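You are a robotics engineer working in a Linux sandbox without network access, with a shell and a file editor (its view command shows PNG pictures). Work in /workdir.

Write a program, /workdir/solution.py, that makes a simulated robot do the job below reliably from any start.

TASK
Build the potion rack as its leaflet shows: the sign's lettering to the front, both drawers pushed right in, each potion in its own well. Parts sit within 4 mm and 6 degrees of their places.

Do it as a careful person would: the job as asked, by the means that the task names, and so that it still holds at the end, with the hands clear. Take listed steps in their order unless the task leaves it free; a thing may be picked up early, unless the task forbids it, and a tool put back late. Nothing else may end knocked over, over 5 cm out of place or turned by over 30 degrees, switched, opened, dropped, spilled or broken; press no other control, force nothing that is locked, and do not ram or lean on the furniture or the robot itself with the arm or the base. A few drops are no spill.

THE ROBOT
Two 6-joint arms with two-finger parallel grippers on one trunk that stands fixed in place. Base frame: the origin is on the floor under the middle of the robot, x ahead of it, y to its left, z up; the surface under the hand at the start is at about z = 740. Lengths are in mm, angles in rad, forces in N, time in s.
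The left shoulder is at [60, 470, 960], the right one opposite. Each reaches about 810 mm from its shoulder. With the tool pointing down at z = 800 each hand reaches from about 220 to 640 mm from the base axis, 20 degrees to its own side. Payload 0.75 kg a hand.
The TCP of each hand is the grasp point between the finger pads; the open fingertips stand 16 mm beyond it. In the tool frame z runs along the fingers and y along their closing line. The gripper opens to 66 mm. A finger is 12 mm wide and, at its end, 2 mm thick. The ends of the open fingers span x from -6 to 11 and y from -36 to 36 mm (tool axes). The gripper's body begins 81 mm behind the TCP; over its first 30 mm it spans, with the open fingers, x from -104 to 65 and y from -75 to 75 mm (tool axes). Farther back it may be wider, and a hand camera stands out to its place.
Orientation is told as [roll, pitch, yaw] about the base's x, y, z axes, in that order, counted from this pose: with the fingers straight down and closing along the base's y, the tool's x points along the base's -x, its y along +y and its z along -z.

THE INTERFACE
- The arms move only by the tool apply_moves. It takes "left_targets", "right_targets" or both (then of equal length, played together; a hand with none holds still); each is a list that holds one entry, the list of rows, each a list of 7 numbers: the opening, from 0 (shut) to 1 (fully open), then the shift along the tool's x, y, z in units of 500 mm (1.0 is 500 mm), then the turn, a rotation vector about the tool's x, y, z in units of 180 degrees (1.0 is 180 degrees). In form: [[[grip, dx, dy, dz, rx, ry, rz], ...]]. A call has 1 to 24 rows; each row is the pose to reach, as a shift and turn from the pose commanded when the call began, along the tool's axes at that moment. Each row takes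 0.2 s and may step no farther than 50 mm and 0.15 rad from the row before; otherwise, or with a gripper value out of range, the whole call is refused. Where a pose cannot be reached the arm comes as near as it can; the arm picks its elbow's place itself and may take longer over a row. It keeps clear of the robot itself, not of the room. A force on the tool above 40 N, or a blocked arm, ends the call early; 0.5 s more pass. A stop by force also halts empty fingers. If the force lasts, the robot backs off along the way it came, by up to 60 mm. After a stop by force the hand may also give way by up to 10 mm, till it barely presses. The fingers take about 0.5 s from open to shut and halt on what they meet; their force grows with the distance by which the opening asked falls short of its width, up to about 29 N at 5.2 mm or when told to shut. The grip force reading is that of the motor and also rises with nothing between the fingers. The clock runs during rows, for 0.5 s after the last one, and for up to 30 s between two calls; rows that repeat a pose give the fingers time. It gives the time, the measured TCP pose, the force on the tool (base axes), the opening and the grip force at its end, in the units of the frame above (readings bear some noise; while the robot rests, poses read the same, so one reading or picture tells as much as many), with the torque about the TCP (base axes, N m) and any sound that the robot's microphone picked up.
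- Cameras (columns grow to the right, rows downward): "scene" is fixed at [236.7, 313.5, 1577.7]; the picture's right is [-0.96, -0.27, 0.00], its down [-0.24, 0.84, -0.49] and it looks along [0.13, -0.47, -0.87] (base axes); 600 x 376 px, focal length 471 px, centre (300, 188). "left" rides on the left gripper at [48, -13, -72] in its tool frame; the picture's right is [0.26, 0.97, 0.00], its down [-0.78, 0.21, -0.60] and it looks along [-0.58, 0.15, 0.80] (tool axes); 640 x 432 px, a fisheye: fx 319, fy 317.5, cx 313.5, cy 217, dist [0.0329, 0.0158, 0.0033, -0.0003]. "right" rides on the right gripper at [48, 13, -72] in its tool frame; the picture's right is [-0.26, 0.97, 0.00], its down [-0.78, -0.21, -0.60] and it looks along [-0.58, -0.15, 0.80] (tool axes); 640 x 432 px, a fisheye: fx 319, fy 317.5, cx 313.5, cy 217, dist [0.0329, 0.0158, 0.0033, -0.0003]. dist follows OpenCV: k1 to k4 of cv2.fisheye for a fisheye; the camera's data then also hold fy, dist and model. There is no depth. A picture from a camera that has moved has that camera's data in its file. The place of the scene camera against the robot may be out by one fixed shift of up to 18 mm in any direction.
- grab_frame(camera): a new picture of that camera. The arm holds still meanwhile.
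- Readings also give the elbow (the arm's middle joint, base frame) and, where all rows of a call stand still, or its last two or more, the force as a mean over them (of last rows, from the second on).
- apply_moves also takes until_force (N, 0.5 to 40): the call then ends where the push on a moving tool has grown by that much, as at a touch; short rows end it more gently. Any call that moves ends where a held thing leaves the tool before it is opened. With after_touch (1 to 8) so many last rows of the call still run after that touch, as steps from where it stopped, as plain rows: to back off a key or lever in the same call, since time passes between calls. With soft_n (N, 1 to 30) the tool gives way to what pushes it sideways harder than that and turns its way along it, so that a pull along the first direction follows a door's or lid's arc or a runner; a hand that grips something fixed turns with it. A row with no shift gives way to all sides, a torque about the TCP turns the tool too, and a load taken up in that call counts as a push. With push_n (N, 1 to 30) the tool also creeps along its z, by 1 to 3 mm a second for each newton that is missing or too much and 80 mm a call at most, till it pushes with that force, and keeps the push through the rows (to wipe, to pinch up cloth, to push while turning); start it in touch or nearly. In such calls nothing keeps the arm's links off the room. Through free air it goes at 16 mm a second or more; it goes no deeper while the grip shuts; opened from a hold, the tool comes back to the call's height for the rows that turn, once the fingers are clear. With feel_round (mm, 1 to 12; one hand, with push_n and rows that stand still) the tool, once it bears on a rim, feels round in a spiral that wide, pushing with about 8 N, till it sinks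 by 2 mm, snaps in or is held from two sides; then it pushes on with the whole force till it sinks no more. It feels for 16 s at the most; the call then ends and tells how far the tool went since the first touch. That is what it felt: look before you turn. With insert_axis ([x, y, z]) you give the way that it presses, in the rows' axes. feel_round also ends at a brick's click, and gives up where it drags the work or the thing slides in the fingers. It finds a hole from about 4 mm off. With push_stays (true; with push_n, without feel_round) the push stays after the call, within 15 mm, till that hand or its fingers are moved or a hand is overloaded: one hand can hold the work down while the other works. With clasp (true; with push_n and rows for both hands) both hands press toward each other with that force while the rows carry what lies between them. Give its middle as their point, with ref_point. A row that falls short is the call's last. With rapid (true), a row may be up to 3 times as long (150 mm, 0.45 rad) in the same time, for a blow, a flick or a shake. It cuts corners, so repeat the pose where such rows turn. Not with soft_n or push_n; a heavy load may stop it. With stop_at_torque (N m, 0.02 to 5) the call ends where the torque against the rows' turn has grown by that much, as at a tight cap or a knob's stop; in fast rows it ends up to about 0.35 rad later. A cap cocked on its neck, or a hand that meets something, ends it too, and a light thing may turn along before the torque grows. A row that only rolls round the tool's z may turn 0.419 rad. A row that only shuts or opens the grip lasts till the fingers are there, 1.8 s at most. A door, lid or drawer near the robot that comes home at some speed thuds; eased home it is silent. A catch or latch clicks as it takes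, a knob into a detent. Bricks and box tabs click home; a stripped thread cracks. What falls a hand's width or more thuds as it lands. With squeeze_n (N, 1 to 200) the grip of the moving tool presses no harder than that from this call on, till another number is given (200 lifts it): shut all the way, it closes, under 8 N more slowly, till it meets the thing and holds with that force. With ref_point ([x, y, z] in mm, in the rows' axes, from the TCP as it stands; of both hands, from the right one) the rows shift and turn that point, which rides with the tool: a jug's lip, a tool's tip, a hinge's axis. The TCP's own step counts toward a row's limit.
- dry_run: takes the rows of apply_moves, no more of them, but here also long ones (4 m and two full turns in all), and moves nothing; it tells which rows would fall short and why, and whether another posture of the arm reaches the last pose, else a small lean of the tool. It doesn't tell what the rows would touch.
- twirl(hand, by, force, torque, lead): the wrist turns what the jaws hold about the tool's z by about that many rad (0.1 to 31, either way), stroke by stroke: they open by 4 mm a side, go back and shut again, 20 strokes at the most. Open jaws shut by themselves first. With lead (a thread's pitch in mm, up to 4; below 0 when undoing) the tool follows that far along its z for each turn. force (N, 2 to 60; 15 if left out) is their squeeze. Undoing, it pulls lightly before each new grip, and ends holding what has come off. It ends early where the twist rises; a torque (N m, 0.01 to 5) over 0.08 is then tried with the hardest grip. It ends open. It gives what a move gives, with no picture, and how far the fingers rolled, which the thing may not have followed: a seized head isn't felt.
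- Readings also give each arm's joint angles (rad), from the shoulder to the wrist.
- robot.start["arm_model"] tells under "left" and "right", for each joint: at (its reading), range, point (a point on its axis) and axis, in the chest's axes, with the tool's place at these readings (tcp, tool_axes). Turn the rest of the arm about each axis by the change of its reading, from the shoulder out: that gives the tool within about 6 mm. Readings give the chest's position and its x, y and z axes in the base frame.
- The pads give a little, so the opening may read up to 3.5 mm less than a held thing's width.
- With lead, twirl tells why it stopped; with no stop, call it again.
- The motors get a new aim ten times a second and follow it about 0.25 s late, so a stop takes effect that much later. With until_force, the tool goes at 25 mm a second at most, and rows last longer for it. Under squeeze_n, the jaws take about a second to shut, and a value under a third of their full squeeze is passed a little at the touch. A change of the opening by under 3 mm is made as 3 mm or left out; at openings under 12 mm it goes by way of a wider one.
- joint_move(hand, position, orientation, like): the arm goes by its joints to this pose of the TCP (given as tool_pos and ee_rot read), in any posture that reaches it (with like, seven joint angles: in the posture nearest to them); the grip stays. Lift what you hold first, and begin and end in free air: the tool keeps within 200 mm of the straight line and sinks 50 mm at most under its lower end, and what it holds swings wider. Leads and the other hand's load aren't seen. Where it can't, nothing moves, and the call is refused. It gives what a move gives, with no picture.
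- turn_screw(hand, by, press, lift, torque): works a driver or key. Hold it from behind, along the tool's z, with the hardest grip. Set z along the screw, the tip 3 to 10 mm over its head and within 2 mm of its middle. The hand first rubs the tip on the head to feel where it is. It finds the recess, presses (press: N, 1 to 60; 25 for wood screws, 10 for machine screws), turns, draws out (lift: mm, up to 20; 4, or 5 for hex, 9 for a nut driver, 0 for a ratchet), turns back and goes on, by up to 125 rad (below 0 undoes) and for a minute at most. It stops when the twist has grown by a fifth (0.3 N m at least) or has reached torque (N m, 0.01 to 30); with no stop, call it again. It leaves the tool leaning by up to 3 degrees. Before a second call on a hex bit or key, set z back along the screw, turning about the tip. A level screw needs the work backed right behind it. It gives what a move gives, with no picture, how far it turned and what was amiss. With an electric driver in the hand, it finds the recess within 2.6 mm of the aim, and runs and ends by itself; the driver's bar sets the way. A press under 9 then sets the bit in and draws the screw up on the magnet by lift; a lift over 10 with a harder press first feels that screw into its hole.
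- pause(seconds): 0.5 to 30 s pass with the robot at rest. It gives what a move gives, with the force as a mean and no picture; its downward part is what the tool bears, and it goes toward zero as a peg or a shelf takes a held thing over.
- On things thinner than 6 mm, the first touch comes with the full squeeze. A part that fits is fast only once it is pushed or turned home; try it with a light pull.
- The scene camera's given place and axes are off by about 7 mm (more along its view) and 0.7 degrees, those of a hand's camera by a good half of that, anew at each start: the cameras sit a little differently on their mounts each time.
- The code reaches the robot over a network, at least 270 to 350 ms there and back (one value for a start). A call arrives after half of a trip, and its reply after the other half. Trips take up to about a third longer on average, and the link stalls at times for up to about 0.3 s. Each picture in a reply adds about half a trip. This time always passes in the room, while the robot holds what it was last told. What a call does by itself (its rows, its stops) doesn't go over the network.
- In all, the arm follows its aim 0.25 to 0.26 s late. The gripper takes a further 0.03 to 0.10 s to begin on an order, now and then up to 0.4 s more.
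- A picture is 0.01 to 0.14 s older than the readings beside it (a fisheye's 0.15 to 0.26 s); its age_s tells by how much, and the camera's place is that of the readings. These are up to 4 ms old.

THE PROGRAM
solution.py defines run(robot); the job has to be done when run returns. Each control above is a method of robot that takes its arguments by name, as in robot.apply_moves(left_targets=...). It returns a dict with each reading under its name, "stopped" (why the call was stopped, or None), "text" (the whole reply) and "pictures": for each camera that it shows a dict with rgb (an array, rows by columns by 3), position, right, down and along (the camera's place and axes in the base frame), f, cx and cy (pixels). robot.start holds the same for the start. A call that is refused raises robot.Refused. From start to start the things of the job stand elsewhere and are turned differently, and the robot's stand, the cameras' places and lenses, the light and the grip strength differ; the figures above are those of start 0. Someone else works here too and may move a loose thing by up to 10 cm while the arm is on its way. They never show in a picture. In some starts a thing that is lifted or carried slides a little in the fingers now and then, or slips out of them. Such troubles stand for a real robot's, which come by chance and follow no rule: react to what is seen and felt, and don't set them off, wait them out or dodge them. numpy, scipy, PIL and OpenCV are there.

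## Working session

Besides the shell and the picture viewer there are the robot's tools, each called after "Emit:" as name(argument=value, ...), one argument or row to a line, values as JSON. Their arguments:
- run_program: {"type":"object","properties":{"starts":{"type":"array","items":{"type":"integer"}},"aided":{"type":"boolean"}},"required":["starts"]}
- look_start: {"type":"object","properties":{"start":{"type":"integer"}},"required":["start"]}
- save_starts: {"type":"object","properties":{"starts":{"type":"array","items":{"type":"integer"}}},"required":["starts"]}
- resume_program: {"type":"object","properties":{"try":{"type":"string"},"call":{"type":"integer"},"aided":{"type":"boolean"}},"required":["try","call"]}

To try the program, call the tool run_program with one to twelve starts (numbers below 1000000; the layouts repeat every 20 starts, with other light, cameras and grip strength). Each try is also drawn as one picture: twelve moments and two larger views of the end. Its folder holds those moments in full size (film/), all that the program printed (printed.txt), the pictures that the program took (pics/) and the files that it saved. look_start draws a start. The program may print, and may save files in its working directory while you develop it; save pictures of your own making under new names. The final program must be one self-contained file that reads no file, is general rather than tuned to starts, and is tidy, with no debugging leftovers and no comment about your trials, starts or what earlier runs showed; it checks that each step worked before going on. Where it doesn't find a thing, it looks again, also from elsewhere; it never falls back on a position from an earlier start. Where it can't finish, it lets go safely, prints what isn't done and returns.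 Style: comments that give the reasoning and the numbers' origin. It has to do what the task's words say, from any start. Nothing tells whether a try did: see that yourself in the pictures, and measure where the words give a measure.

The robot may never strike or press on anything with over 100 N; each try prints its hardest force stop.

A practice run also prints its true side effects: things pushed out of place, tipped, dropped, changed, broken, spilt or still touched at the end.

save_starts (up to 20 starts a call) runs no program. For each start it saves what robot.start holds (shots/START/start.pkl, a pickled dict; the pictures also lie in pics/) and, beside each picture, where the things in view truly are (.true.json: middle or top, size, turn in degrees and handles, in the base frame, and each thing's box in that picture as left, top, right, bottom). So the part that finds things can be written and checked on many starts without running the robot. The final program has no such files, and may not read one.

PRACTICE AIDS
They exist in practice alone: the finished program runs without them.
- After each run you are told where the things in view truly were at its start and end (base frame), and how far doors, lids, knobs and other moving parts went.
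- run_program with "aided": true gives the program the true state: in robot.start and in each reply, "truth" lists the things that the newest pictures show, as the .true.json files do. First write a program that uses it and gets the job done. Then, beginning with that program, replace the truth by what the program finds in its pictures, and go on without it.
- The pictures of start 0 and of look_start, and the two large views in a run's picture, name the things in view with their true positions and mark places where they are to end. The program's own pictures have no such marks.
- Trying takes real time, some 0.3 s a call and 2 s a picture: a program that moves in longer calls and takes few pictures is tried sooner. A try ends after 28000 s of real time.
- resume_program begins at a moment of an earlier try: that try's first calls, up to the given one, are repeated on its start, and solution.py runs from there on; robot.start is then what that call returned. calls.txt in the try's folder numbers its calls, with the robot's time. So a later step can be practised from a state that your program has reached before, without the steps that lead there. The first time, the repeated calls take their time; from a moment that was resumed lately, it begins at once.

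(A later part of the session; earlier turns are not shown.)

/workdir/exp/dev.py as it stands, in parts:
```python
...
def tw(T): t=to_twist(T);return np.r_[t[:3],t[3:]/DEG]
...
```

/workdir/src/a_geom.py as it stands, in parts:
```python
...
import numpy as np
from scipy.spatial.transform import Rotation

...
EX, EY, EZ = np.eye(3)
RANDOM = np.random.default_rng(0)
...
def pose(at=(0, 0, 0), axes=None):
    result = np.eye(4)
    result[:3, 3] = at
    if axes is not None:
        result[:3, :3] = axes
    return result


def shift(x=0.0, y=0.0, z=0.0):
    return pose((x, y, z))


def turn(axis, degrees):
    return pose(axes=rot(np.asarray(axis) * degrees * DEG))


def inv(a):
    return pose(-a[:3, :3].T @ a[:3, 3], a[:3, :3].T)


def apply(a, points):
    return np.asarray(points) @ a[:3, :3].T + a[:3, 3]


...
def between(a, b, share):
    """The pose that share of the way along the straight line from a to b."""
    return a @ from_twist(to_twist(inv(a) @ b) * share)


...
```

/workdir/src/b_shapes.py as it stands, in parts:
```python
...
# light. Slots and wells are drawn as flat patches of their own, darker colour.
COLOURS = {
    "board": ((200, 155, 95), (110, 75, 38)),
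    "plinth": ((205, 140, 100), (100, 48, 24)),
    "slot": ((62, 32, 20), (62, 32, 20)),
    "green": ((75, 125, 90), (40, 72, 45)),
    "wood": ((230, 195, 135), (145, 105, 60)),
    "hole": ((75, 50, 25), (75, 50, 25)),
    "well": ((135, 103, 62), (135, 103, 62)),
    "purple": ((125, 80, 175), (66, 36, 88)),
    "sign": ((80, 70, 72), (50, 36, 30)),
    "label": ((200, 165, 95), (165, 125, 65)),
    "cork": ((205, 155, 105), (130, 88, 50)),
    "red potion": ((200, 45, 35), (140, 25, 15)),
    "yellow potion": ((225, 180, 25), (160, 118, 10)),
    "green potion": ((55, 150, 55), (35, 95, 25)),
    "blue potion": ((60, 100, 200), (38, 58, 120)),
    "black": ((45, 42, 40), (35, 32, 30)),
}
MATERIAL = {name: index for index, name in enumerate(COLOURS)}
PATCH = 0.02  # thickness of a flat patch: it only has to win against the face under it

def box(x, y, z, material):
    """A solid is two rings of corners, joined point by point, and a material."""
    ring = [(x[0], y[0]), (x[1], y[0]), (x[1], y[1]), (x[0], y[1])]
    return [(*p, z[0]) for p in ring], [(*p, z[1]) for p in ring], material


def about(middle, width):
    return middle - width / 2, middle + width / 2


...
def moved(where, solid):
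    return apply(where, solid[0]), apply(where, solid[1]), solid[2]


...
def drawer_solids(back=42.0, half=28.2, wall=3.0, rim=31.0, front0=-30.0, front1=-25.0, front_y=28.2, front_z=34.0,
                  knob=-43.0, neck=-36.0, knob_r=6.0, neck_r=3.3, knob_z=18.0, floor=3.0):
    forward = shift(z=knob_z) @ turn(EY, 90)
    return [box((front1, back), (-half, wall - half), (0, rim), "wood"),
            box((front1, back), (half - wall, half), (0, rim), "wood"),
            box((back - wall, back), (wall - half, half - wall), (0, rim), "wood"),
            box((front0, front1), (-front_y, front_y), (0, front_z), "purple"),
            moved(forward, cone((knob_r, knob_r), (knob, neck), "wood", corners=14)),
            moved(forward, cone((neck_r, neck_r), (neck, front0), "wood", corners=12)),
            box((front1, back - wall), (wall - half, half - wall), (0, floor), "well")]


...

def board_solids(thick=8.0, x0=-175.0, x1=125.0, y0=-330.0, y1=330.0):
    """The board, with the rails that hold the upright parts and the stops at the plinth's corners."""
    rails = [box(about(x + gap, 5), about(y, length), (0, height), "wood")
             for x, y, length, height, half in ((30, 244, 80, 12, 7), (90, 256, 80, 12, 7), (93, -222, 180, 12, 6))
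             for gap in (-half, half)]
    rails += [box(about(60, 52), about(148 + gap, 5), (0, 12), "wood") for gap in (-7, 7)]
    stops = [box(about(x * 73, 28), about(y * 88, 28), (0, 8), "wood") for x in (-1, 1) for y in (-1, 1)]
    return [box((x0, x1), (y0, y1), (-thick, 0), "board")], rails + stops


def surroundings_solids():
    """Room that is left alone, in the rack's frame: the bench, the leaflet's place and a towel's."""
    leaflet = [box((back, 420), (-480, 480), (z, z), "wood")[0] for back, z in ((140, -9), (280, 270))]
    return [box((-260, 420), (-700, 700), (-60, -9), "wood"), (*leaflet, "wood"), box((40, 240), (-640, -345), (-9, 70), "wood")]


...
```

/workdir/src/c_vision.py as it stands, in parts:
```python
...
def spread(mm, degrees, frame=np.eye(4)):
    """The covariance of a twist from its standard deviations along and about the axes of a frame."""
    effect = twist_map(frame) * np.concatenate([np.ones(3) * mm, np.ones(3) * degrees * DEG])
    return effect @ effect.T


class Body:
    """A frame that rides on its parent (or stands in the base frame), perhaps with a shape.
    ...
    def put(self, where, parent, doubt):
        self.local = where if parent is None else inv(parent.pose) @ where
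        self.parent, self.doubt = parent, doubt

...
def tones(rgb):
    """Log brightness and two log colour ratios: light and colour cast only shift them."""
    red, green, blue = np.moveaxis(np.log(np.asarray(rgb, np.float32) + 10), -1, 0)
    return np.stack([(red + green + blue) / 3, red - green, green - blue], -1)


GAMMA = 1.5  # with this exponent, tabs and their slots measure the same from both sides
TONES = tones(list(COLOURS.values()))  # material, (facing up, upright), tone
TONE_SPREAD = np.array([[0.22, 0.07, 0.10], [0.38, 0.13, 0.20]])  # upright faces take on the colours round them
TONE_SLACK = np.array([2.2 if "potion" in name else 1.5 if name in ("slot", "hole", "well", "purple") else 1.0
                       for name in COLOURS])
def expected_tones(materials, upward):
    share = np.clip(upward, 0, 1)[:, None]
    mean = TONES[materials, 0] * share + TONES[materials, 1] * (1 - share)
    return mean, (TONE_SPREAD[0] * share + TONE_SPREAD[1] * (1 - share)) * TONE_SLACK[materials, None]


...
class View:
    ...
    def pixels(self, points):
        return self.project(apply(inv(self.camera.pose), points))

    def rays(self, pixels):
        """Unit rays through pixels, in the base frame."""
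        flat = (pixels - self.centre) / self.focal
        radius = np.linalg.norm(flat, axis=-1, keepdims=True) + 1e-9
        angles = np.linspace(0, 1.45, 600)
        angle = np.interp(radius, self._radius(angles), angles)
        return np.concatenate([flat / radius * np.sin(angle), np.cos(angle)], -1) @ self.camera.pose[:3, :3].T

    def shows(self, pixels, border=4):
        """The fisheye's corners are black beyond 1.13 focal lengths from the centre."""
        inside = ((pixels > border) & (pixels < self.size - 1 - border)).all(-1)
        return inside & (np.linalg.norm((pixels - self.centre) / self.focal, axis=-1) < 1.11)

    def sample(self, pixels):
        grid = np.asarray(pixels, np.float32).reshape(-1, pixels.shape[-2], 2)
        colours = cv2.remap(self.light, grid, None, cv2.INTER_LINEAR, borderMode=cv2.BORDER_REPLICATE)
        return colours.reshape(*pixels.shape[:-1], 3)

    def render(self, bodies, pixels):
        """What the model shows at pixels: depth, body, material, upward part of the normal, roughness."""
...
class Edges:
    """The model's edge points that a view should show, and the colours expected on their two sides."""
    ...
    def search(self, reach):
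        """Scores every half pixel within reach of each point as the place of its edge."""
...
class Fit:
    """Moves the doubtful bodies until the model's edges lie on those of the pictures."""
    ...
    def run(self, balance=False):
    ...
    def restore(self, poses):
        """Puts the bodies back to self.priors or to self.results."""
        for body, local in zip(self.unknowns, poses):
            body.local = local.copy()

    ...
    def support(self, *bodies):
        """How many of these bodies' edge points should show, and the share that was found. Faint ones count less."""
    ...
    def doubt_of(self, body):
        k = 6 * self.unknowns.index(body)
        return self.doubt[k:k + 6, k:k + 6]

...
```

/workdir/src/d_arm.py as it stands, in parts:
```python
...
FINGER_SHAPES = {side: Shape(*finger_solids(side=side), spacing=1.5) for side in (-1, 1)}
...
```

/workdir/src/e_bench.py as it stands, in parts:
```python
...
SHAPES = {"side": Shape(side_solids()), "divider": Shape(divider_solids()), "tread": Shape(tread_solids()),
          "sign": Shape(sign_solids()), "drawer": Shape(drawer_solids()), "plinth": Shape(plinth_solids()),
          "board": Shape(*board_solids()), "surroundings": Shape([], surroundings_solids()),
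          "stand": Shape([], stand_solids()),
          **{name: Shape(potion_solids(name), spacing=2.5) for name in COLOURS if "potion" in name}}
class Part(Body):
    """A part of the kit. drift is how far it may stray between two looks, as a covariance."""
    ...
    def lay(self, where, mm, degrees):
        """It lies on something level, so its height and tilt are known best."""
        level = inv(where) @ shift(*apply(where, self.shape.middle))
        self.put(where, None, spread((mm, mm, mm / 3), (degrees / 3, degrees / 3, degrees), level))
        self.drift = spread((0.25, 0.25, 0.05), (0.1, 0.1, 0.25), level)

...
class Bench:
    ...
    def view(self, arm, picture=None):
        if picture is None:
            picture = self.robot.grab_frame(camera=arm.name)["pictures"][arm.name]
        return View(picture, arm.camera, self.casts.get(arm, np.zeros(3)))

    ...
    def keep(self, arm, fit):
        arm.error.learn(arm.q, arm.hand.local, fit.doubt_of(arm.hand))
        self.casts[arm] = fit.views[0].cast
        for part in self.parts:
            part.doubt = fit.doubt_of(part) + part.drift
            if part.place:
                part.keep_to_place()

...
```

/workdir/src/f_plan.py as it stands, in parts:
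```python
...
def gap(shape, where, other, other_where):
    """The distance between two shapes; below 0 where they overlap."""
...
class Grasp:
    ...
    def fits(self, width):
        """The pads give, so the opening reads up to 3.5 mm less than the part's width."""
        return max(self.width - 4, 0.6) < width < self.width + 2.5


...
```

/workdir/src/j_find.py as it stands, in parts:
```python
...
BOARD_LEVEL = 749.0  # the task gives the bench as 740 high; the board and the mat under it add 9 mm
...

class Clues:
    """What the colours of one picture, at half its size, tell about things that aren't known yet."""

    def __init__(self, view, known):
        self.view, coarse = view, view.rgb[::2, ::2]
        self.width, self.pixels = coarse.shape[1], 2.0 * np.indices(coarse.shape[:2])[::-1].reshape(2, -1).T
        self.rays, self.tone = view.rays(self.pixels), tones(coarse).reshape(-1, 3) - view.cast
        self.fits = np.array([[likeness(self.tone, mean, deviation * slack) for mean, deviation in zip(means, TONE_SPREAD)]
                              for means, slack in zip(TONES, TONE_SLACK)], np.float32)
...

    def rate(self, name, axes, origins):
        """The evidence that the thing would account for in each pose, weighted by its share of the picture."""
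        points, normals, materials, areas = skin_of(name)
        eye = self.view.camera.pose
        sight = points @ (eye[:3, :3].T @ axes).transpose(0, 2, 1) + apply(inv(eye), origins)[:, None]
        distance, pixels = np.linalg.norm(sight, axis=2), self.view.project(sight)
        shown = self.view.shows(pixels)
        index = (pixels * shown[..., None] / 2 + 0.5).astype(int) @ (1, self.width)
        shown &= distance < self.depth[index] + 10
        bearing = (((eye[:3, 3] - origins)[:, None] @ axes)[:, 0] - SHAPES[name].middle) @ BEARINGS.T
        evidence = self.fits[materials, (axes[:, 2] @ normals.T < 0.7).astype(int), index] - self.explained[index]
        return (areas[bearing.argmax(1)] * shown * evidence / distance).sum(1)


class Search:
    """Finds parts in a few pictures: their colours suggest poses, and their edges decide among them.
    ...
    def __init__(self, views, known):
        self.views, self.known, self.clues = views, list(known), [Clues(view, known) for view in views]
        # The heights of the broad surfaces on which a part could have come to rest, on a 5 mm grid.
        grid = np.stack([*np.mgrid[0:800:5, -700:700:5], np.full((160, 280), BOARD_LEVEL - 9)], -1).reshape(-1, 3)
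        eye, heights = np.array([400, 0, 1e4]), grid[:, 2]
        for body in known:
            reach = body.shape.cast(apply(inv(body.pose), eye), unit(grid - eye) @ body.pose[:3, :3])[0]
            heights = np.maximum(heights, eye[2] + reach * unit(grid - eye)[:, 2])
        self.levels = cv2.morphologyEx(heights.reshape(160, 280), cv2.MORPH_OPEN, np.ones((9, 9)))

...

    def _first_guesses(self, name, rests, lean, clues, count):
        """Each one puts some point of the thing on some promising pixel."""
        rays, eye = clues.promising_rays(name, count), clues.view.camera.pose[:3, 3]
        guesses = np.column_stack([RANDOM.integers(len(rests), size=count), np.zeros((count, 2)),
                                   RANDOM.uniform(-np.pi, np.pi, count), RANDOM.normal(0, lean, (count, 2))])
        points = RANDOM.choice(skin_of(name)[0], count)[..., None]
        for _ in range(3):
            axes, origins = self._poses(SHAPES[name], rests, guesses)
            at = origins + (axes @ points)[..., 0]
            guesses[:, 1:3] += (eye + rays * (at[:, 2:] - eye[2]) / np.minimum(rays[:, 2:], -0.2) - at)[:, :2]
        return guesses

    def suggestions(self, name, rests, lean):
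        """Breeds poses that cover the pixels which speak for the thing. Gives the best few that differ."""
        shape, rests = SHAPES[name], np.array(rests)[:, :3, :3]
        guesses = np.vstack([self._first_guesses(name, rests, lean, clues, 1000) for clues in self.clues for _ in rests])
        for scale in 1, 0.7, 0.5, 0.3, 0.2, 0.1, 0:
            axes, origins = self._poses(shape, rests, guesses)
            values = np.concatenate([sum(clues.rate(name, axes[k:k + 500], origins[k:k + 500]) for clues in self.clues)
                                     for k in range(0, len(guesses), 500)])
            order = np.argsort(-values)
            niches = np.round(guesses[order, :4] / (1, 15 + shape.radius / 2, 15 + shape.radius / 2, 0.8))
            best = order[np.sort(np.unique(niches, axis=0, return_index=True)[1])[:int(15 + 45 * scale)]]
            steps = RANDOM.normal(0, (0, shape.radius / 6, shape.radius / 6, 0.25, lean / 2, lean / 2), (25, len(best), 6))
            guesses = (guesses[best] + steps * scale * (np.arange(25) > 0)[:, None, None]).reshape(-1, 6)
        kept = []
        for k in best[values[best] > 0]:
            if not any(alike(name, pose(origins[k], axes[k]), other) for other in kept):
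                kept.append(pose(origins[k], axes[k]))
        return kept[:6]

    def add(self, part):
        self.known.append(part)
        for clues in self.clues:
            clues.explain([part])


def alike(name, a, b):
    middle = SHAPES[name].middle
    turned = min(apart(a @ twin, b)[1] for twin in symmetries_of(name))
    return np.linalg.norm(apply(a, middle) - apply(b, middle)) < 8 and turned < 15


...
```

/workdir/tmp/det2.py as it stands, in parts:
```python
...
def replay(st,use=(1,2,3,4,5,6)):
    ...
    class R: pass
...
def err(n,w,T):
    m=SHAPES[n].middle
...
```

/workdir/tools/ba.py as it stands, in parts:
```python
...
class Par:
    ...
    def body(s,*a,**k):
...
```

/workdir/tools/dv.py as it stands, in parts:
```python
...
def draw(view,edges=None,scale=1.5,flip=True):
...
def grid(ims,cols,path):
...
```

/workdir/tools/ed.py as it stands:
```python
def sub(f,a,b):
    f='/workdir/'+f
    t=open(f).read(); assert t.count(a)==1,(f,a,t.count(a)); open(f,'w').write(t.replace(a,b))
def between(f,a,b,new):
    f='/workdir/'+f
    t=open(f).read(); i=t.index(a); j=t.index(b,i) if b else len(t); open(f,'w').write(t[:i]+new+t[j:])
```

```bash
cd /workdir; cat > tmp/col.py <<'E'
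from det2 import *
import collections
D=collections.defaultdict(list);keep={}
for st in (0,1,2,3,4,6,9,10,13,15,18,19):
    b,views,T=replay(st);keep[st]=(b.plinth.pose,views,T)
    for v in views: v.light=v.light.astype('f2');v.rgb=v.rgb.astype('f2')
    pickle.dump(keep.pop(st),open(f'/workdir/tmp/views{st}.pkl','wb'))
    bodies=b.things+[Body(n,w,SHAPES[n]) for n,w in T if n!='plinth']
    for v in views:
        px=3.0*np.indices((144,213))[::-1].reshape(2,-1).T
        d,o,m,u,r=v.render(bodies,px);key=(o*100+m*2+(u<0.7)).reshape(144,213).astype('f4')
        same=(cv2.erode(key,np.ones((2,2)))==cv2.dilate(key,np.ones((2,2)))).ravel()&v.shows(px)&(o>=0)&(o<len(bodies))
        t=tones(v.rgb[::3,:639:3]).reshape(-1,3)-v.cast
        for k in np.unique(key.ravel()[same]):
            sel=same&(key.ravel()==k);k=int(k)
            D[bodies[k//100].name,list(COLOURS)[k%100//2],k%2].append(t[sel][:200:1] if sel.sum()<200 else t[sel][RANDOM.choice(sel.sum(),200)])
for k in sorted(D):
    x=np.vstack(D[k]);med=np.median(x,0);sd=(np.percentile(x,84,0)-np.percentile(x,16,0))/2
    g=np.exp(med[0]-(med[1]-med[2])/3);rgb=np.array([g*np.exp(med[1]),g,g*np.exp(-med[2])])-10
    print(k,len(x),rgb.round().astype(int),COLOURS[k[1]][k[2]],sd.round(2))
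E
./py tmp/col.py | tail -42
```

```text
10  0.99/0.72 3,0.5 | 1.00/0.65 2,0.3 | 0.98/0.70 1,0.2 | 0.99/0.87 7,0.3 | 1.00/0.91 4,0.7 | 1.00/0.83 2,0.3 | [-2.9 -1.5  0.5  1.1]
13  0.98/0.82 3,0.3 | 0.99/0.81 3,0.5 | 1.00/0.78 3,0.3 | 1.00/0.98 5,0.1 | 0.99/0.95 3,0.6 | 0.99/0.85 3,0.3 | [-4.3  2.8 -0.2 -0.4]
15  0.98/0.85 1,0.2 | 1.00/0.74 4,0.4 | 0.99/0.81 1,0.1 | 0.96/0.91 12,0.5 | 0.89/0.88 5,1.0 | 0.97/0.87 2,0.2 | [-9.4  1.   0.1 -0.2]
18  0.97/0.71 3,0.2 | 1.00/0.73 3,0.3 | 0.99/0.97 2,0.4 | 0.95/0.91 17,0.5 | 0.99/0.89 3,1.5 | 0.99/0.83 2,0.2 | [-2.4 -0.8 -0.1  0. ]
19  0.99/0.73 1,0.1 | 0.99/0.77 3,0.1 | 0.93/0.77 1,0.4 | 0.99/0.89 2,0.4 | 0.99/0.78 2,0.2 | 0.98/0.77 1,0.3 | [-0.1 -1.7  0.5  0.5]
('blue potion', 'blue potion', 0) 165 [ 63  92 169] (60, 100, 200) [0.11 0.1  0.05]
('blue potion', 'blue potion', 1) 629 [ 72  73 111] (38, 58, 120) [0.21 0.15 0.2 ]
('blue potion', 'cork', 0) 71 [220 172 111] (205, 155, 105) [0.06 0.02 0.12]
('board', 'board', 0) 19200 [202 151  92] (200, 155, 95) [0.14 0.03 0.03]
('board', 'wood', 0) 1427 [165 131  88] (230, 195, 135) [0.3  0.05 0.04]
('board', 'wood', 1) 2037 [110  86  54] (145, 105, 60) [0.29 0.05 0.05]
('divider', 'green', 0) 553 [107 140 100] (75, 125, 90) [0.07 0.05 0.03]
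('divider', 'green', 1) 1649 [60 75 46] (40, 72, 45) [0.26 0.08 0.05]
('drawer', 'purple', 0) 515 [163 126 175] (125, 80, 175) [0.09 0.04 0.16]
('drawer', 'purple', 1) 2707 [74 46 71] (66, 36, 88) [0.16 0.04 0.1 ]
('drawer', 'well', 0) 12107 [194 161 114] (135, 103, 62) [0.16 0.02 0.03]
('drawer', 'wood', 0) 266 [223 187 132] (230, 195, 135) [0.2  0.02 0.05]
('drawer', 'wood', 1) 11318 [126  93  55] (145, 105, 60) [0.19 0.04 0.05]
('green potion', 'cork', 0) 122 [215 168  99] (205, 155, 105) [0.07 0.08 0.06]
('green potion', 'cork', 1) 5 [130 108  53] (130, 88, 50) [0.07 0.05 0.03]
('green potion', 'green potion', 0) 284 [ 75 162  50] (55, 150, 55) [0.12 0.08 0.08]
('green potion', 'green potion', 1) 925 [ 72 113  34] (35, 95, 25) [0.17 0.21 0.09]
('plinth', 'plinth', 0) 19182 [209 143  98] (205, 140, 100) [0.06 0.03 0.04]
('plinth', 'plinth', 1) 3478 [93 54 26] (100, 48, 24) [0.3  0.05 0.09]
('plinth', 'slot', 0) 2294 [115  78  56] (62, 32, 20) [0.42 0.13 0.14]
('red potion', 'cork', 0) 128 [220 168 103] (205, 155, 105) [0.07 0.07 0.03]
('red potion', 'cork', 1) 4 [152 106  62] (130, 88, 50) [0.12 0.11 0.  ]
('red potion', 'red potion', 0) 303 [191  50  36] (200, 45, 35) [0.14 0.1  0.08]
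('red potion', 'red potion', 1) 950 [146  49  27] (140, 25, 15) [0.2  0.2  0.07]
('side', 'green', 0) 1675 [ 94 119  86] (75, 125, 90) [0.19 0.12 0.04]
('side', 'green', 1) 19865 [52 71 45] (40, 72, 45) [0.18 0.05 0.04]
('sign', 'label', 1) 3063 [137 109  72] (165, 125, 65) [0.25 0.05 0.05]
('sign', 'sign', 0) 352 [115 109  94] (80, 70, 72) [0.11 0.08 0.06]
('sign', 'sign', 1) 1802 [44 34 24] (50, 36, 30) [0.2  0.06 0.1 ]
('tread', 'hole', 0) 872 [87 63 38] (75, 50, 25) [0.31 0.05 0.07]
('tread', 'well', 0) 5254 [167 133  90] (135, 103, 62) [0.2  0.03 0.04]
('tread', 'wood', 0) 25414 [254 209 145] (230, 195, 135) [0.08 0.03 0.03]
('tread', 'wood', 1) 828 [134 102  61] (145, 105, 60) [0.27 0.05 0.07]
('yellow potion', 'cork', 0) 116 [219 168  99] (205, 155, 105) [0.07 0.02 0.07]
('yellow potion', 'cork', 1) 3 [160 117  56] (130, 88, 50) [0.04 0.01 0.06]
('yellow potion', 'yellow potion', 0) 288 [236 185  33] (225, 180, 25) [0.13 0.03 0.18]
('yellow potion', 'yellow potion', 1) 1227 [177 129  23] (160, 118, 10) [0.17 0.04 0.21]
```

```bash
cd /workdir; ./py - <<'E'
from ed import *
between('src/b_shapes.py','COLOURS = {','MATERIAL =','''COLOURS = {
    "board": ((202, 151, 92), (110, 75, 38)),
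    "plinth": ((209, 143, 98), (95, 52, 26)),
    "slot": ((62, 32, 20), (62, 32, 20)),
    "green": ((92, 128, 92), (50, 72, 45)),
    "wood": ((248, 206, 143), (132, 99, 58)),
    "floor": ((190, 157, 111), (132, 99, 58)),
    "hole": ((80, 57, 32), (80, 57, 32)),
    "well": ((155, 122, 80), (155, 122, 80)),
    "purple": ((150, 110, 175), (72, 43, 76)),
    "sign": ((105, 98, 88), (45, 34, 25)),
    "label": ((200, 165, 105), (142, 112, 72)),
    "cork": ((218, 168, 102), (148, 106, 56)),
    "red potion": ((195, 48, 35), (143, 38, 22)),
    "yellow potion": ((232, 183, 30), (170, 125, 18)),
    "green potion": ((68, 158, 52), (55, 105, 30)),
    "blue potion": ((62, 95, 180), (56, 66, 115)),
    "black": ((45, 42, 40), (35, 32, 30)),
}
''')
sub('src/b_shapes.py','(0, floor), "well")]','(0, floor), "floor")]')
between('src/j_find.py','class Clues:','    def rate(','''def density(tone, mean, deviation):
    """A normal density over the tones, bar a constant. Whole faces vary less than their rims, hence the 0.7."""
    return np.exp(-0.5 * (((tone - mean) / (0.7 * deviation)) ** 2).sum(-1)) / (0.7 * deviation).prod(-1)


class Clues:
    """What the colours of one picture, at half its size, tell about things that aren't known yet.

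    A pixel speaks for a material as far as its colour is likelier for that than for what else could be
    there: the known thing at that pixel, or whatever is common in the picture.
    """

    def __init__(self, view, known):
        self.view, coarse = view, view.rgb[::2, ::2]
        self.width, self.pixels = coarse.shape[1], 2.0 * np.indices(coarse.shape[:2])[::-1].reshape(2, -1).T
        self.rays, self.tone = view.rays(self.pixels), tones(coarse).reshape(-1, 3) - view.cast
        self.densities = np.array([[density(self.tone, mean, deviation * slack) for mean, deviation in zip(means, TONE_SPREAD)]
                                   for means, slack in zip(TONES, TONE_SLACK)], np.float32)
        cell = TONE_SPREAD[0] / 2
        bins = tuple(((self.tone - self.tone.min(0)) / cell).astype(int).T)
        counts = np.zeros(np.max(bins, 1) + 1)
        np.add.at(counts, bins, 1)
        self.common = (gaussian_filter(counts, 1)[bins] / len(self.tone) + 1e-5) * (2 * np.pi) ** 1.5 / cell.prod()
        self.otherwise, self.depth = self.common.copy(), np.full(len(self.tone), np.inf)
        self.explain(known)

    def explain(self, bodies):
        depth, _, material, upward, _ = self.view.render(bodies, self.pixels)
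        nearer = depth < self.depth
        self.depth[nearer] = depth[nearer]
        self.otherwise[nearer] = (self.common + density(self.tone, *expected_tones(material, upward)))[nearer] / 2

    def promising_rays(self, name, count):
        odds = self.densities[np.unique(SHAPES[name].materials)].max((0, 1)) / self.otherwise
        promise = np.log(np.maximum(odds, 1)) ** 3 * (self.view.shows(self.pixels) & (self.rays[:, 2] < -0.2)) + 1e-12
        return self.rays[RANDOM.choice(len(promise), count, p=promise / promise.sum())]

''')
sub('src/j_find.py','''        evidence = self.fits[materials, (axes[:, 2] @ normals.T < 0.7).astype(int), index] - self.explained[index]
        return (areas[bearing.argmax(1)] * shown * evidence / distance).sum(1)''','''        odds = self.densities[materials, (axes[:, 2] @ normals.T < 0.7).astype(int), index] / self.otherwise[index]
        return (areas[bearing.argmax(1)] * shown * np.log(0.05 + odds) / distance).sum(1)''')
sub('src/a_geom.py','from scipy.spatial','from scipy.ndimage import gaussian_filter\nfrom scipy.spatial')
E
cat > tmp/det3.py <<'E'
from det2 import *
NAMES=['red potion','yellow potion','green potion','blue potion','drawer','drawer','side','side','divider','sign','tread','tread']
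def load(st,use):
    P,views,T=pickle.load(open(f'/workdir/tmp/views{st}.pkl','rb'));views=[views[k] for k in use]
    for v in views:
        v.light=v.light.astype('f4');v.rgb=v.rgb.astype('f4')
        for f,s in zip(v.foreground,(-1,1)): f.shape=FINGER_SHAPES[s]
    pl=Body('plinth',P,SHAPES['plinth']);return [Body('board',np.eye(4),SHAPES['board'],pl),pl],views,T
if __name__=='__main__':
  for st in map(int,sys.argv[1:]):
    known,views,T=load(st,(0,1,2,5));t=time.time()
    S=Search(views,known);s=f'{st} init {time.time()-t:.0f}s'
    for n in NAMES:
        s+=f'\n  {n[:8]:8s}';t=time.time();R=[]
        for w in S.suggestions(n,[np.eye(4)],0):
            p=Part(n);p.lay(w,5,9);f=Fit(views,S.known+[p],[p]).run();c,sh=f.support(p);e=err(n,p.pose,T);R.append((sh,p.pose));f.restore(f.priors)
            good=e[0]<3 and e[1]<4;e=err(n,w,T)
            s+=f' {"*" if good else ""}{sh:.2f}/{c}({e[0]:.0f},{e[1]:.0f})'
        if R:
            sh,w=max(R,key=lambda r:r[0]);p.lay(w,1,1)
            if sh>0.6: S.add(p)
        s+=f' {time.time()-t:.1f}s'
    print(s)
E
./py tmp/det3.py 4 6 2>&1 | cut -c1-250
```

```text
4 init 1s
  red poti *0.97/73(2,0) 1.4s
  yellow p *0.98/91(0,0) 1.4s
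  green po *0.94/65(0,0) 1.4s
  blue pot *0.86/66(1,0) 0.91/57(10,0) 1.5s
  drawer   *0.97/274(1,1) *0.97/150(1,0) *0.97/273(3,14) *0.97/274(7,7) *0.95/273(7,40) *0.95/152(8,22) 2.1s
  drawer   *0.97/150(2,0) *0.96/150(7,16) *0.97/156(24,8) 0.29/157(9,57) 0.12/188(3,83) 0.19/142(11,62) 2.0s
  side     0.27/215(46,23) 0.41/223(37,28) *0.82/248(8,14) 0.26/223(34,34) *0.82/269(1,3) 0.27/221(44,58) 2.2s
  side     *0.96/222(2,17) *0.96/223(3,22) 0.38/104(8,87) 0.24/151(68,56) 0.48/155(34,30) 0.66/203(30,21) 2.0s
  divider  1.00/9(114,87) *0.82/54(2,5) 0.37/48(384,89) 0.92/12(100,90) 1.00/2(94,87) 1.00/6(112,87) 1.5s
  sign     *0.96/325(1,1) 0.37/67(374,154) 0.30/57(383,149) 0.22/114(861,31) 0.25/81(360,167) 0.52/60(827,29) 1.6s
  tread    *0.96/336(0,0) *1.00/118(0,0) 0.30/346(46,1) 0.35/359(25,2) *1.00/116(18,19) 2.1s
  tread    *0.96/336(1,1) 0.30/347(57,0) 0.35/359(26,3) 0.06/258(584,34) 0.05/284(581,50) 0.03/283(580,46) 2.2s
6 init 1s
  red poti *0.92/57(0,0) 1.3s
  yellow p *0.97/102(1,0) *0.98/123(9,0) 1.4s
  green po *0.76/60(1,0) 1.4s
  blue pot *0.94/77(3,0) 1.3s
  drawer   *0.95/315(3,3) *0.93/191(1,1) *0.94/316(1,18) *0.93/191(15,1) *0.94/318(10,37) 0.19/229(8,53) 2.1s
  drawer   *0.93/191(1,1) *0.93/191(15,2) 0.87/15(613,51) 0.64/14(624,43) 0.74/19(618,107) 0.44/16(634,34) 1.6s
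  side     0.24/268(48,15) 0.39/286(27,39) *0.84/275(8,8) 0.19/257(52,30) 0.40/268(36,46) 0.22/256(36,36) 2.0s
  side     *0.96/218(1,1) *0.94/219(2,23) 0.40/200(12,72) 0.26/129(78,59) 0.26/128(65,53) 0.25/194(45,46) 2.0s
  divider  0.95/8(112,88) *0.84/51(5,6) 0.52/69(258,89) 0.50/14(129,89) 0.67/13(81,72) 0.77/53(13,6) 1.6s
  sign     *0.85/299(0,1) *0.84/301(11,4) 0.35/72(925,33) 0.21/68(912,28) 0.29/38(1053,20) 0.41/44(1055,19) 1.6s
  tread    *0.96/310(2,0) *0.98/270(1,1) *0.96/314(21,0) 0.29/322(53,0) 0.38/265(21,1) 0.33/322(34,1) 2.1s
  tread    *0.96/310(2,1) 0.33/316(32,1) 0.29/323(46,1) 0.29/323(60,0) 0.35/303(33,2) *0.96/310(11,7) 2.5s
```

```bash
cd /workdir; ./py - <<'E'
from ed import *
sub('src/j_find.py','np.ones((9, 9))','np.ones((7, 7))')
between('src/j_find.py','    def add(self, part):','def alike','''    def find(self, part, poses):
        """Puts the part at the best of these poses, once fitted, if the pictures bear it out."""
        found = []
        for where in poses:
            part.put(where, None, spread((5, 5, 3), (5, 5, 9), inv(where) @ shift(*apply(where, part.shape.middle))))
            fit = Fit(self.views, self.known + [part], [part]).run()
            count, share = fit.support(part)
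            # A right pose has three quarters of its edge points or more, a wrong one seldom half.
            if count >= 25 and share > 0.65 and all(gap(part.shape, part.pose, body.shape, body.pose) > -3 for body in self.known):
                found.append((count * (share - 0.55), part.pose, fit.doubt_of(part)))
            fit.restore(fit.priors)
        if found:
            _, where, doubt = max(found, key=lambda one: one[0])
            part.lay(where, 1, 1)
            part.doubt = part.doubt + doubt
            self.known.append(part)
            for clues in self.clues:
                clues.explain([part])
        return bool(found)


''')
sub('src/j_find.py','''        kept = []
        for k in best[values[best] > 0]:
            if not any(alike(name, pose(origins[k], axes[k]), other) for other in kept):
                kept.append(pose(origins[k], axes[k]))
        return kept[:6]''','''        kept = []
        for where in (pose(origins[k], axes[k]) for k in best if values[k] > 0):
            if not any(alike(name, where, other) for other in kept):
                if all(gap(shape, where, body.shape, body.pose) > -3.5 for body in self.known[2:]):
                    kept.append(where)
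        return kept[:8]''')
E
cat > tmp/det4.py <<'E'
from det3 import *
for st in (0,1,2,3,4,6,9,10,13,15,18,19):
    known,views,T=load(st,eval(sys.argv[1]));t=time.time()
    S=Search(views,known);s=f'{st:2d}'
    for n in NAMES:
        p=Part(n)
        if S.find(p,S.suggestions(n,[np.eye(4)],0)): e=err(n,p.pose,T);s+=f' {n[:3]} {e[0]:.1f},{e[1]:.1f}'
        else: s+=f' {n[:3]} MISSING'
    print(s,f'{time.time()-t:.0f}s',flush=True)
E
./py tmp/det4.py 0,1,2,5 > tmp/a.txt & ./py tmp/det4.py 2,5 > tmp/b.txt; wait; cat tmp/a.txt tmp/b.txt
```

```text
 0 red 0.7,0.0 yel 2.3,0.0 gre 3.3,0.0 blu 1.1,0.0 dra 1.1,1.1 dra 1.6,1.2 sid 0.9,0.6 sid 1.2,0.5 div 1.2,0.8 sig 1.2,0.5 tre 0.6,0.6 tre 0.3,0.5 29s
 1 red 1.0,0.0 yel 1.6,0.0 gre 0.8,0.0 blu 1.2,0.0 dra 1.3,1.2 dra 1.5,1.1 sid 1.0,0.7 sid 1.1,0.7 div 0.2,0.6 sig MISSING tre 0.7,0.7 tre 0.6,0.3 32s
 2 red 1.2,0.0 yel 1.0,0.0 gre 0.7,0.0 blu 1.8,0.0 dra 1.3,1.4 dra 2.0,1.1 sid 1.6,0.6 sid 1.6,0.9 div 1.0,1.3 sig MISSING tre 0.8,0.4 tre 0.9,0.2 31s
 3 red 1.5,0.0 yel 0.9,0.0 gre 0.8,0.0 blu 1.4,0.0 dra 1.3,1.4 dra 1.4,1.1 sid 1.0,0.4 sid 1.2,0.8 div 15.7,3.6 sig 2.1,0.6 tre 0.9,0.7 tre 1.2,0.6 26s
 4 red 1.0,0.0 yel 0.7,0.0 gre 1.4,0.0 blu 1.9,0.0 dra 1.7,1.2 dra 1.6,1.8 sid 0.8,0.7 sid 0.8,0.3 div 0.4,0.3 sig 2.1,0.9 tre 0.6,0.3 tre 1.1,0.5 27s
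 6 red 1.2,0.0 yel 0.6,0.0 gre 1.6,0.0 blu 2.5,0.0 dra 1.2,1.0 dra 1.8,0.9 sid MISSING sid MISSING div MISSING sig MISSING tre 1.3,0.6 tre 1.5,0.6 25s
 9 red 1.3,0.0 yel 1.0,0.0 gre 1.9,0.0 blu 2.2,0.0 dra 1.3,0.5 dra 1.8,1.1 sid MISSING sid 0.7,0.3 div MISSING sig MISSING tre 0.7,0.2 tre 0.9,0.7 26s
10 red 2.0,0.0 yel 1.0,0.0 gre 2.0,0.0 blu 1.8,0.0 dra 1.5,1.2 dra 1.3,1.2 sid 0.7,0.4 sid 0.8,0.3 div 0.6,0.2 sig MISSING tre 0.7,0.4 tre MISSING 25s
13 red 1.3,0.0 yel 1.4,0.0 gre 2.0,0.0 blu 2.6,0.0 dra 1.7,1.2 dra 2.1,1.4 sid MISSING sid 1.0,0.5 div MISSING sig 1.8,1.3 tre 0.6,0.6 tre 0.9,0.3 25s
15 red 1.0,0.0 yel 1.3,0.0 gre 3.3,0.0 blu 1.3,0.0 dra 0.8,1.0 dra 1.6,1.1 sid 0.8,0.2 sid 0.9,0.6 div MISSING sig 1.8,0.3 tre 0.9,0.4 tre MISSING 25s
18 red 1.1,0.0 yel 0.9,0.0 gre 0.7,0.0 blu 1.5,0.0 dra 0.9,1.0 dra 1.5,1.1 sid 1.0,0.4 sid 1.0,0.4 div 244.5,88.5 sig 1.6,0.9 tre 0.5,0.2 tre 0.6,0.4 26s
19 red 1.1,0.0 yel 0.6,0.0 gre 0.7,0.0 blu 1.7,0.0 dra 0.8,1.1 dra 1.3,1.2 sid 1.1,0.5 sid 1.5,0.7 div 0.5,0.4 sig MISSING tre 0.8,0.8 tre 0.8,1.3 25s
 0 red 2.1,0.0 yel 1.7,0.0 gre MISSING blu 1.1,0.0 dra 1.0,1.1 dra 1.6,1.2 sid 1.2,0.5 sid 1.0,0.4 div 0.7,0.8 sig 1.6,0.5 tre 1.0,0.8 tre 0.8,0.8 14s
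 1 red 1.5,0.0 yel 1.6,0.0 gre MISSING blu MISSING dra 1.7,1.1 dra 1.2,1.0 sid 1.3,0.6 sid 1.6,0.9 div 1.3,0.3 sig 1.4,0.3 tre 0.7,0.8 tre 0.5,0.6 14s
 2 red MISSING yel 0.7,0.0 gre MISSING blu MISSING dra 1.0,1.3 dra 1.2,1.1 sid 1.3,0.6 sid 1.1,1.0 div 1.4,0.2 sig MISSING tre 0.6,0.5 tre MISSING 12s
 3 red 1.6,0.0 yel 1.0,0.0 gre MISSING blu MISSING dra 2.1,1.5 dra 1.7,1.1 sid 1.2,0.3 sid 0.8,2.7 div 12.1,2.4 sig MISSING tre 1.0,0.8 tre 1.5,0.6 15s
 4 red 1.4,0.0 yel 0.9,0.0 gre MISSING blu MISSING dra 1.9,1.1 dra 2.1,1.6 sid 1.0,0.4 sid 3.4,9.1 div 1.0,0.6 sig MISSING tre 1.0,0.7 tre 1.1,0.4 14s
 6 red 1.0,0.0 yel 1.3,0.0 gre MISSING blu 2.4,0.0 dra 1.9,1.0 dra 1.9,1.1 sid 1.0,0.2 sid 2.5,0.4 div 0.7,0.4 sig MISSING tre 0.9,0.6 tre 1.0,0.5 13s
 9 red MISSING yel 0.5,0.0 gre MISSING blu MISSING dra 2.0,1.2 dra 0.7,1.0 sid 0.6,0.2 sid 1.0,0.6 div 0.3,0.3 sig MISSING tre 0.9,0.8 tre MISSING 13s
10 red 2.0,0.0 yel 0.8,0.0 gre MISSING blu 1.2,0.0 dra 1.6,1.0 dra 1.9,1.7 sid 0.7,0.4 sid 1.9,0.6 div 1.1,0.3 sig 1.7,0.5 tre 1.0,0.6 tre 0.9,0.5 12s
13 red 1.7,0.0 yel 0.3,0.0 gre MISSING blu MISSING dra 2.1,1.3 dra 2.1,1.4 sid 1.2,0.3 sid 1.6,1.0 div 0.7,0.4 sig MISSING tre 1.3,1.3 tre 1.0,0.7 11s
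15 red MISSING yel 0.7,0.0 gre MISSING blu 1.4,0.0 dra 1.4,0.7 dra 1.5,1.6 sid 1.2,0.2 sid 1.8,0.5 div MISSING sig 991.6,31.2 tre 1.1,0.3 tre 0.8,0.4 12s
18 red 1.5,0.0 yel 0.8,0.0 gre 1.2,0.0 blu 0.9,0.0 dra 1.1,1.0 dra 1.6,1.1 sid 1.0,0.3 sid 1.3,0.6 div 273.6,89.5 sig 1.5,0.5 tre 1.2,0.6 tre 2.5,0.6 12s
19 red MISSING yel 0.7,0.0 gre MISSING blu 1.2,0.0 dra 0.9,0.9 dra 1.7,1.3 sid 1.1,0.4 sid 2.2,0.7 div 1.2,0.7 sig MISSING tre 0.9,1.0 tre 2.2,1.6 12s
```

```bash
cd /workdir; ./py - <<'E'
from ed import *
between('src/b_shapes.py','def board_solids','def surroundings_solids','''# The pairs of rails on the board: the plate that they hold upright, their middle, its yaw and their length.
RAILS = (("side", 30, 244, 90, 80), ("side", 90, 256, 90, 80), ("divider", 60, 148, 0, 52), ("sign", 93, -222, 0, 180))


def board_solids():
    """The board, with its rails and the stops at the plinth's corners."""
    rails = []
    for name, x, y, yaw, length in RAILS:
        where, half = shift(x, y) @ turn(EZ, yaw + 90 * (name == "sign")), 6 if name == "sign" else 7
        rails += [moved(where, box(about(0, length), about(side * half, 5), (0, 12), "wood")) for side in (-1, 1)]
    stops = [box(about(x * 73, 28), about(y * 88, 28), (0, 8), "wood") for x in (-1, 1) for y in (-1, 1)]
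    return [box((-175, 125), (-330, 330), (-8, 0), "board")], rails + stops


''')
between('src/j_find.py','    def promising_rays','    def rate(','''    def promising_rays(self, name, area, count):
        eye, rays = self.view.camera.pose[:3, 3], self.rays
        ground = eye + rays * (BOARD_LEVEL - eye[2]) / np.minimum(rays[:, 2:], -0.01)
        odds = self.densities[np.unique(SHAPES[name].materials)].max((0, 1)) / self.otherwise
        promise = np.log(np.maximum(odds, 1)) ** 3 * (self.view.shows(self.pixels) & within(area, ground[:, :2])) + 1e-12
        return rays[RANDOM.choice(len(promise), count, p=promise / promise.sum())]

''')
sub('src/j_find.py','def density(','''def within(area, points):
    return ((points > area[0]) & (points < area[1])).all(-1)


def density(''')
sub('src/j_find.py','''    def _first_guesses(self, name, rests, lean, clues, count):''','''    def _first_guesses(self, name, area, rests, lean, clues, count=1000):''')
sub('src/j_find.py','clues.promising_rays(name, count)','clues.promising_rays(name, area, count)')
sub('src/j_find.py','def suggestions(self, name, rests, lean):','def suggestions(self, name, area, rests, lean):')
sub('src/j_find.py','self._first_guesses(name, rests, lean, clues, 1000)','self._first_guesses(name, area, rests, lean, clues)')
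sub('src/j_find.py','''            order = np.argsort(-values)
''','''            values[~within(area, guesses[:, 1:3])] = -np.inf
            order = np.argsort(-values)
''')
E
cat > tmp/det4.py <<'E'
from det3 import *
for st in (0,1,2,3,4,6,9,10,13,15,18,19):
    known,views,T=load(st,eval(sys.argv[1]));t=time.time()
    S=Search(views,known);s=f'{st:2d}';area=known[1].pose[:2,3]+np.array([(-210,-430),(170,430)])
    for n in NAMES:
        p=Part(n)
        rails=[known[0].pose@shift(x,y)@turn(EZ,yaw+f) for k,x,y,yaw,_ in RAILS for f in (0,180) if k==n and sys.argv[2]=='1']
        if S.find(p,rails) or S.find(p,S.suggestions(n,area,[np.eye(4)],0)): e=err(n,p.pose,T);s+=f' {n[:3]} {e[0]:.1f},{e[1]:.1f}'*int(e[0]>2.5 or e[1]>2)
        else: s+=f' {n[:3]} MISSING'
    print(s,f'{time.time()-t:.0f}s',flush=True)
E
./py tmp/det4.py 0,1,2,5 1 > tmp/a.txt & ./py tmp/det4.py 0,1,2,5 0 > tmp/b.txt; wait; cat tmp/a.txt tmp/b.txt
```

```text
 0 gre 3.2,0.0 20s
 1 21s
 2 blu 3.6,0.0 21s
 3 blu 3.0,0.0 21s
 4 blu 2.6,0.0 19s
 6 red 2.9,0.0 blu 3.0,0.0 sig 0.9,2.0 13s
 9 12s
10 tre MISSING 14s
13 13s
15 gre 3.2,0.0 13s
18 14s
19 12s
 0 gre 3.2,0.0 div MISSING 26s
 1 29s
 2 div 11.1,3.0 sig 1.3,2.1 29s
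 3 div MISSING 23s
 4 div MISSING 17s
 6 sig 1.0,2.0 19s
 9 blu 3.0,0.0 sid MISSING div MISSING 17s
10 tre MISSING 18s
13 blu 2.8,0.0 div MISSING sig MISSING 19s
15 gre 3.3,0.0 div MISSING 23s
18 div 295.2,89.8 24s
19 28s
```

```bash
cd /workdir
cat > tmp/det5.py <<'E'
from det3 import *
known,views,T=load(10,(0,1,2,5))
bodies=known+[Body(n,w,SHAPES[n]) for n,w in T if n!='plinth']
ims=[]
for v in views:
    e=Edges(v,bodies,bodies);e.search(5);im=draw(v,e,1,flip=False)
    for x in (-200,150):
        for p in v.pixels(apply(known[1].pose,[(x,y,-8) for y in range(-300,301,20)])): cv2.circle(im,tuple(p.astype(int)),2,(0,0,255),-1)
    ims.append(im[::-1,::-1].copy())
grid(ims,2,'tmp/o.png')
for n,w in T:
    if n=='tread':
        p=Part(n);p.lay(w,1,1);print(tw(inv(known[1].pose)@w),Fit(views,known+[p],[p]).run().support(p))
E
./py tmp/det5.py
```

```text
[-46. 250.   0.   0.   0. 173.] (263, np.float64(0.9285972171136269))
[-160.  154.    0.    0.    0.  178.] (192, np.float64(0.9936944468990876))
```

View /workdir/tmp/o.png

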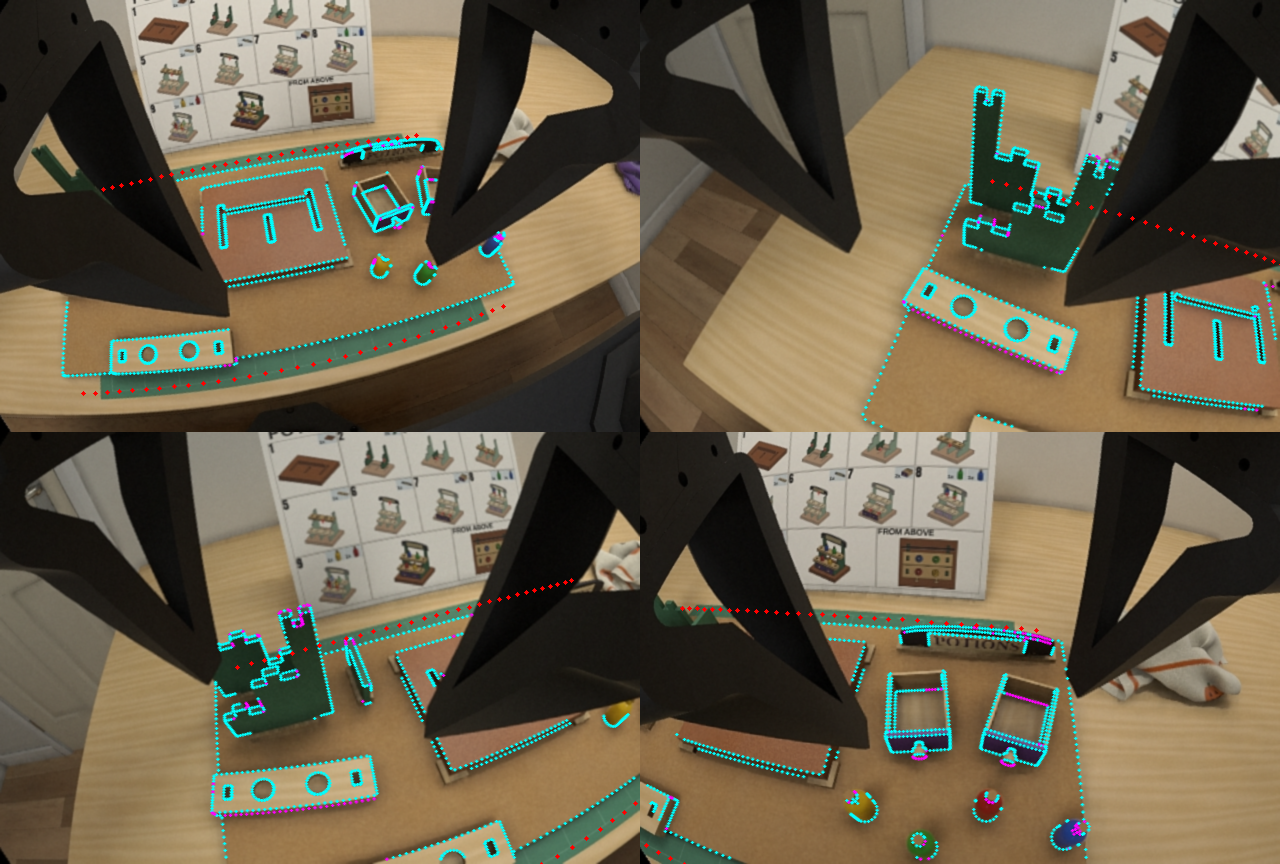

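```bash
cd /workdir; cat > tmp/mat.py <<'E'
from det3 import *
acc=[]
for st in (0,1,2,3,4,6,9,10,13,15,18,19):
    known,views,T=load(st,range(8));L=[]
    bodies=known+[Body(n,w,SHAPES[n]) for n,w in T if n!='plinth']
    cells=np.stack([*np.mgrid[-300:300:4,-700:700:4],np.full((150,350),-8.5)],-1)
    for v in views:
        px=v.pixels(apply(known[1].pose,cells));t=tones(v.sample(px)**(1/GAMMA))-v.cast
        ok=v.shows(px)&(v.render(bodies,px.reshape(-1,2))[1].reshape(150,350)<0)&(t[...,0]>3.9)
        t[~ok]=np.nan;L.append(t)
    acc.append(np.nanmedian(L,0))
def rgb(m):
    g=np.exp(m[...,0]-(m[...,1]-m[...,2])/3);return np.stack([g*np.exp(m[...,1]),g,g*np.exp(-m[...,2])],-1)-10
grid([np.nan_to_num(rgb(a)).clip(0,255).astype('u1')[::-1,::-1,::-1] for a in acc],4,'tmp/o.png')
M=np.nanmedian(acc,0);g=M[...,1]<-0.1
print('mat x',np.where(g[:,120:230].mean(1)>.5)[0]*4-300,'y',(np.where(g[25:29].mean(0)>.5)[0]*4-700)[[0,-1]])
print(rgb(np.nanmedian(M[g],0)),rgb(np.nanmedian(M[40:110,265:300].reshape(-1,3),0)))
E
./py -W ignore tmp/mat.py
```

```text
mat x [-208 -204 -200 -196 -192 -188 -184 -180  136  140  144  148  152  156] y [-268  268]
[108.55 151.65 113.05] [216.8  173.73 115.18]
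```

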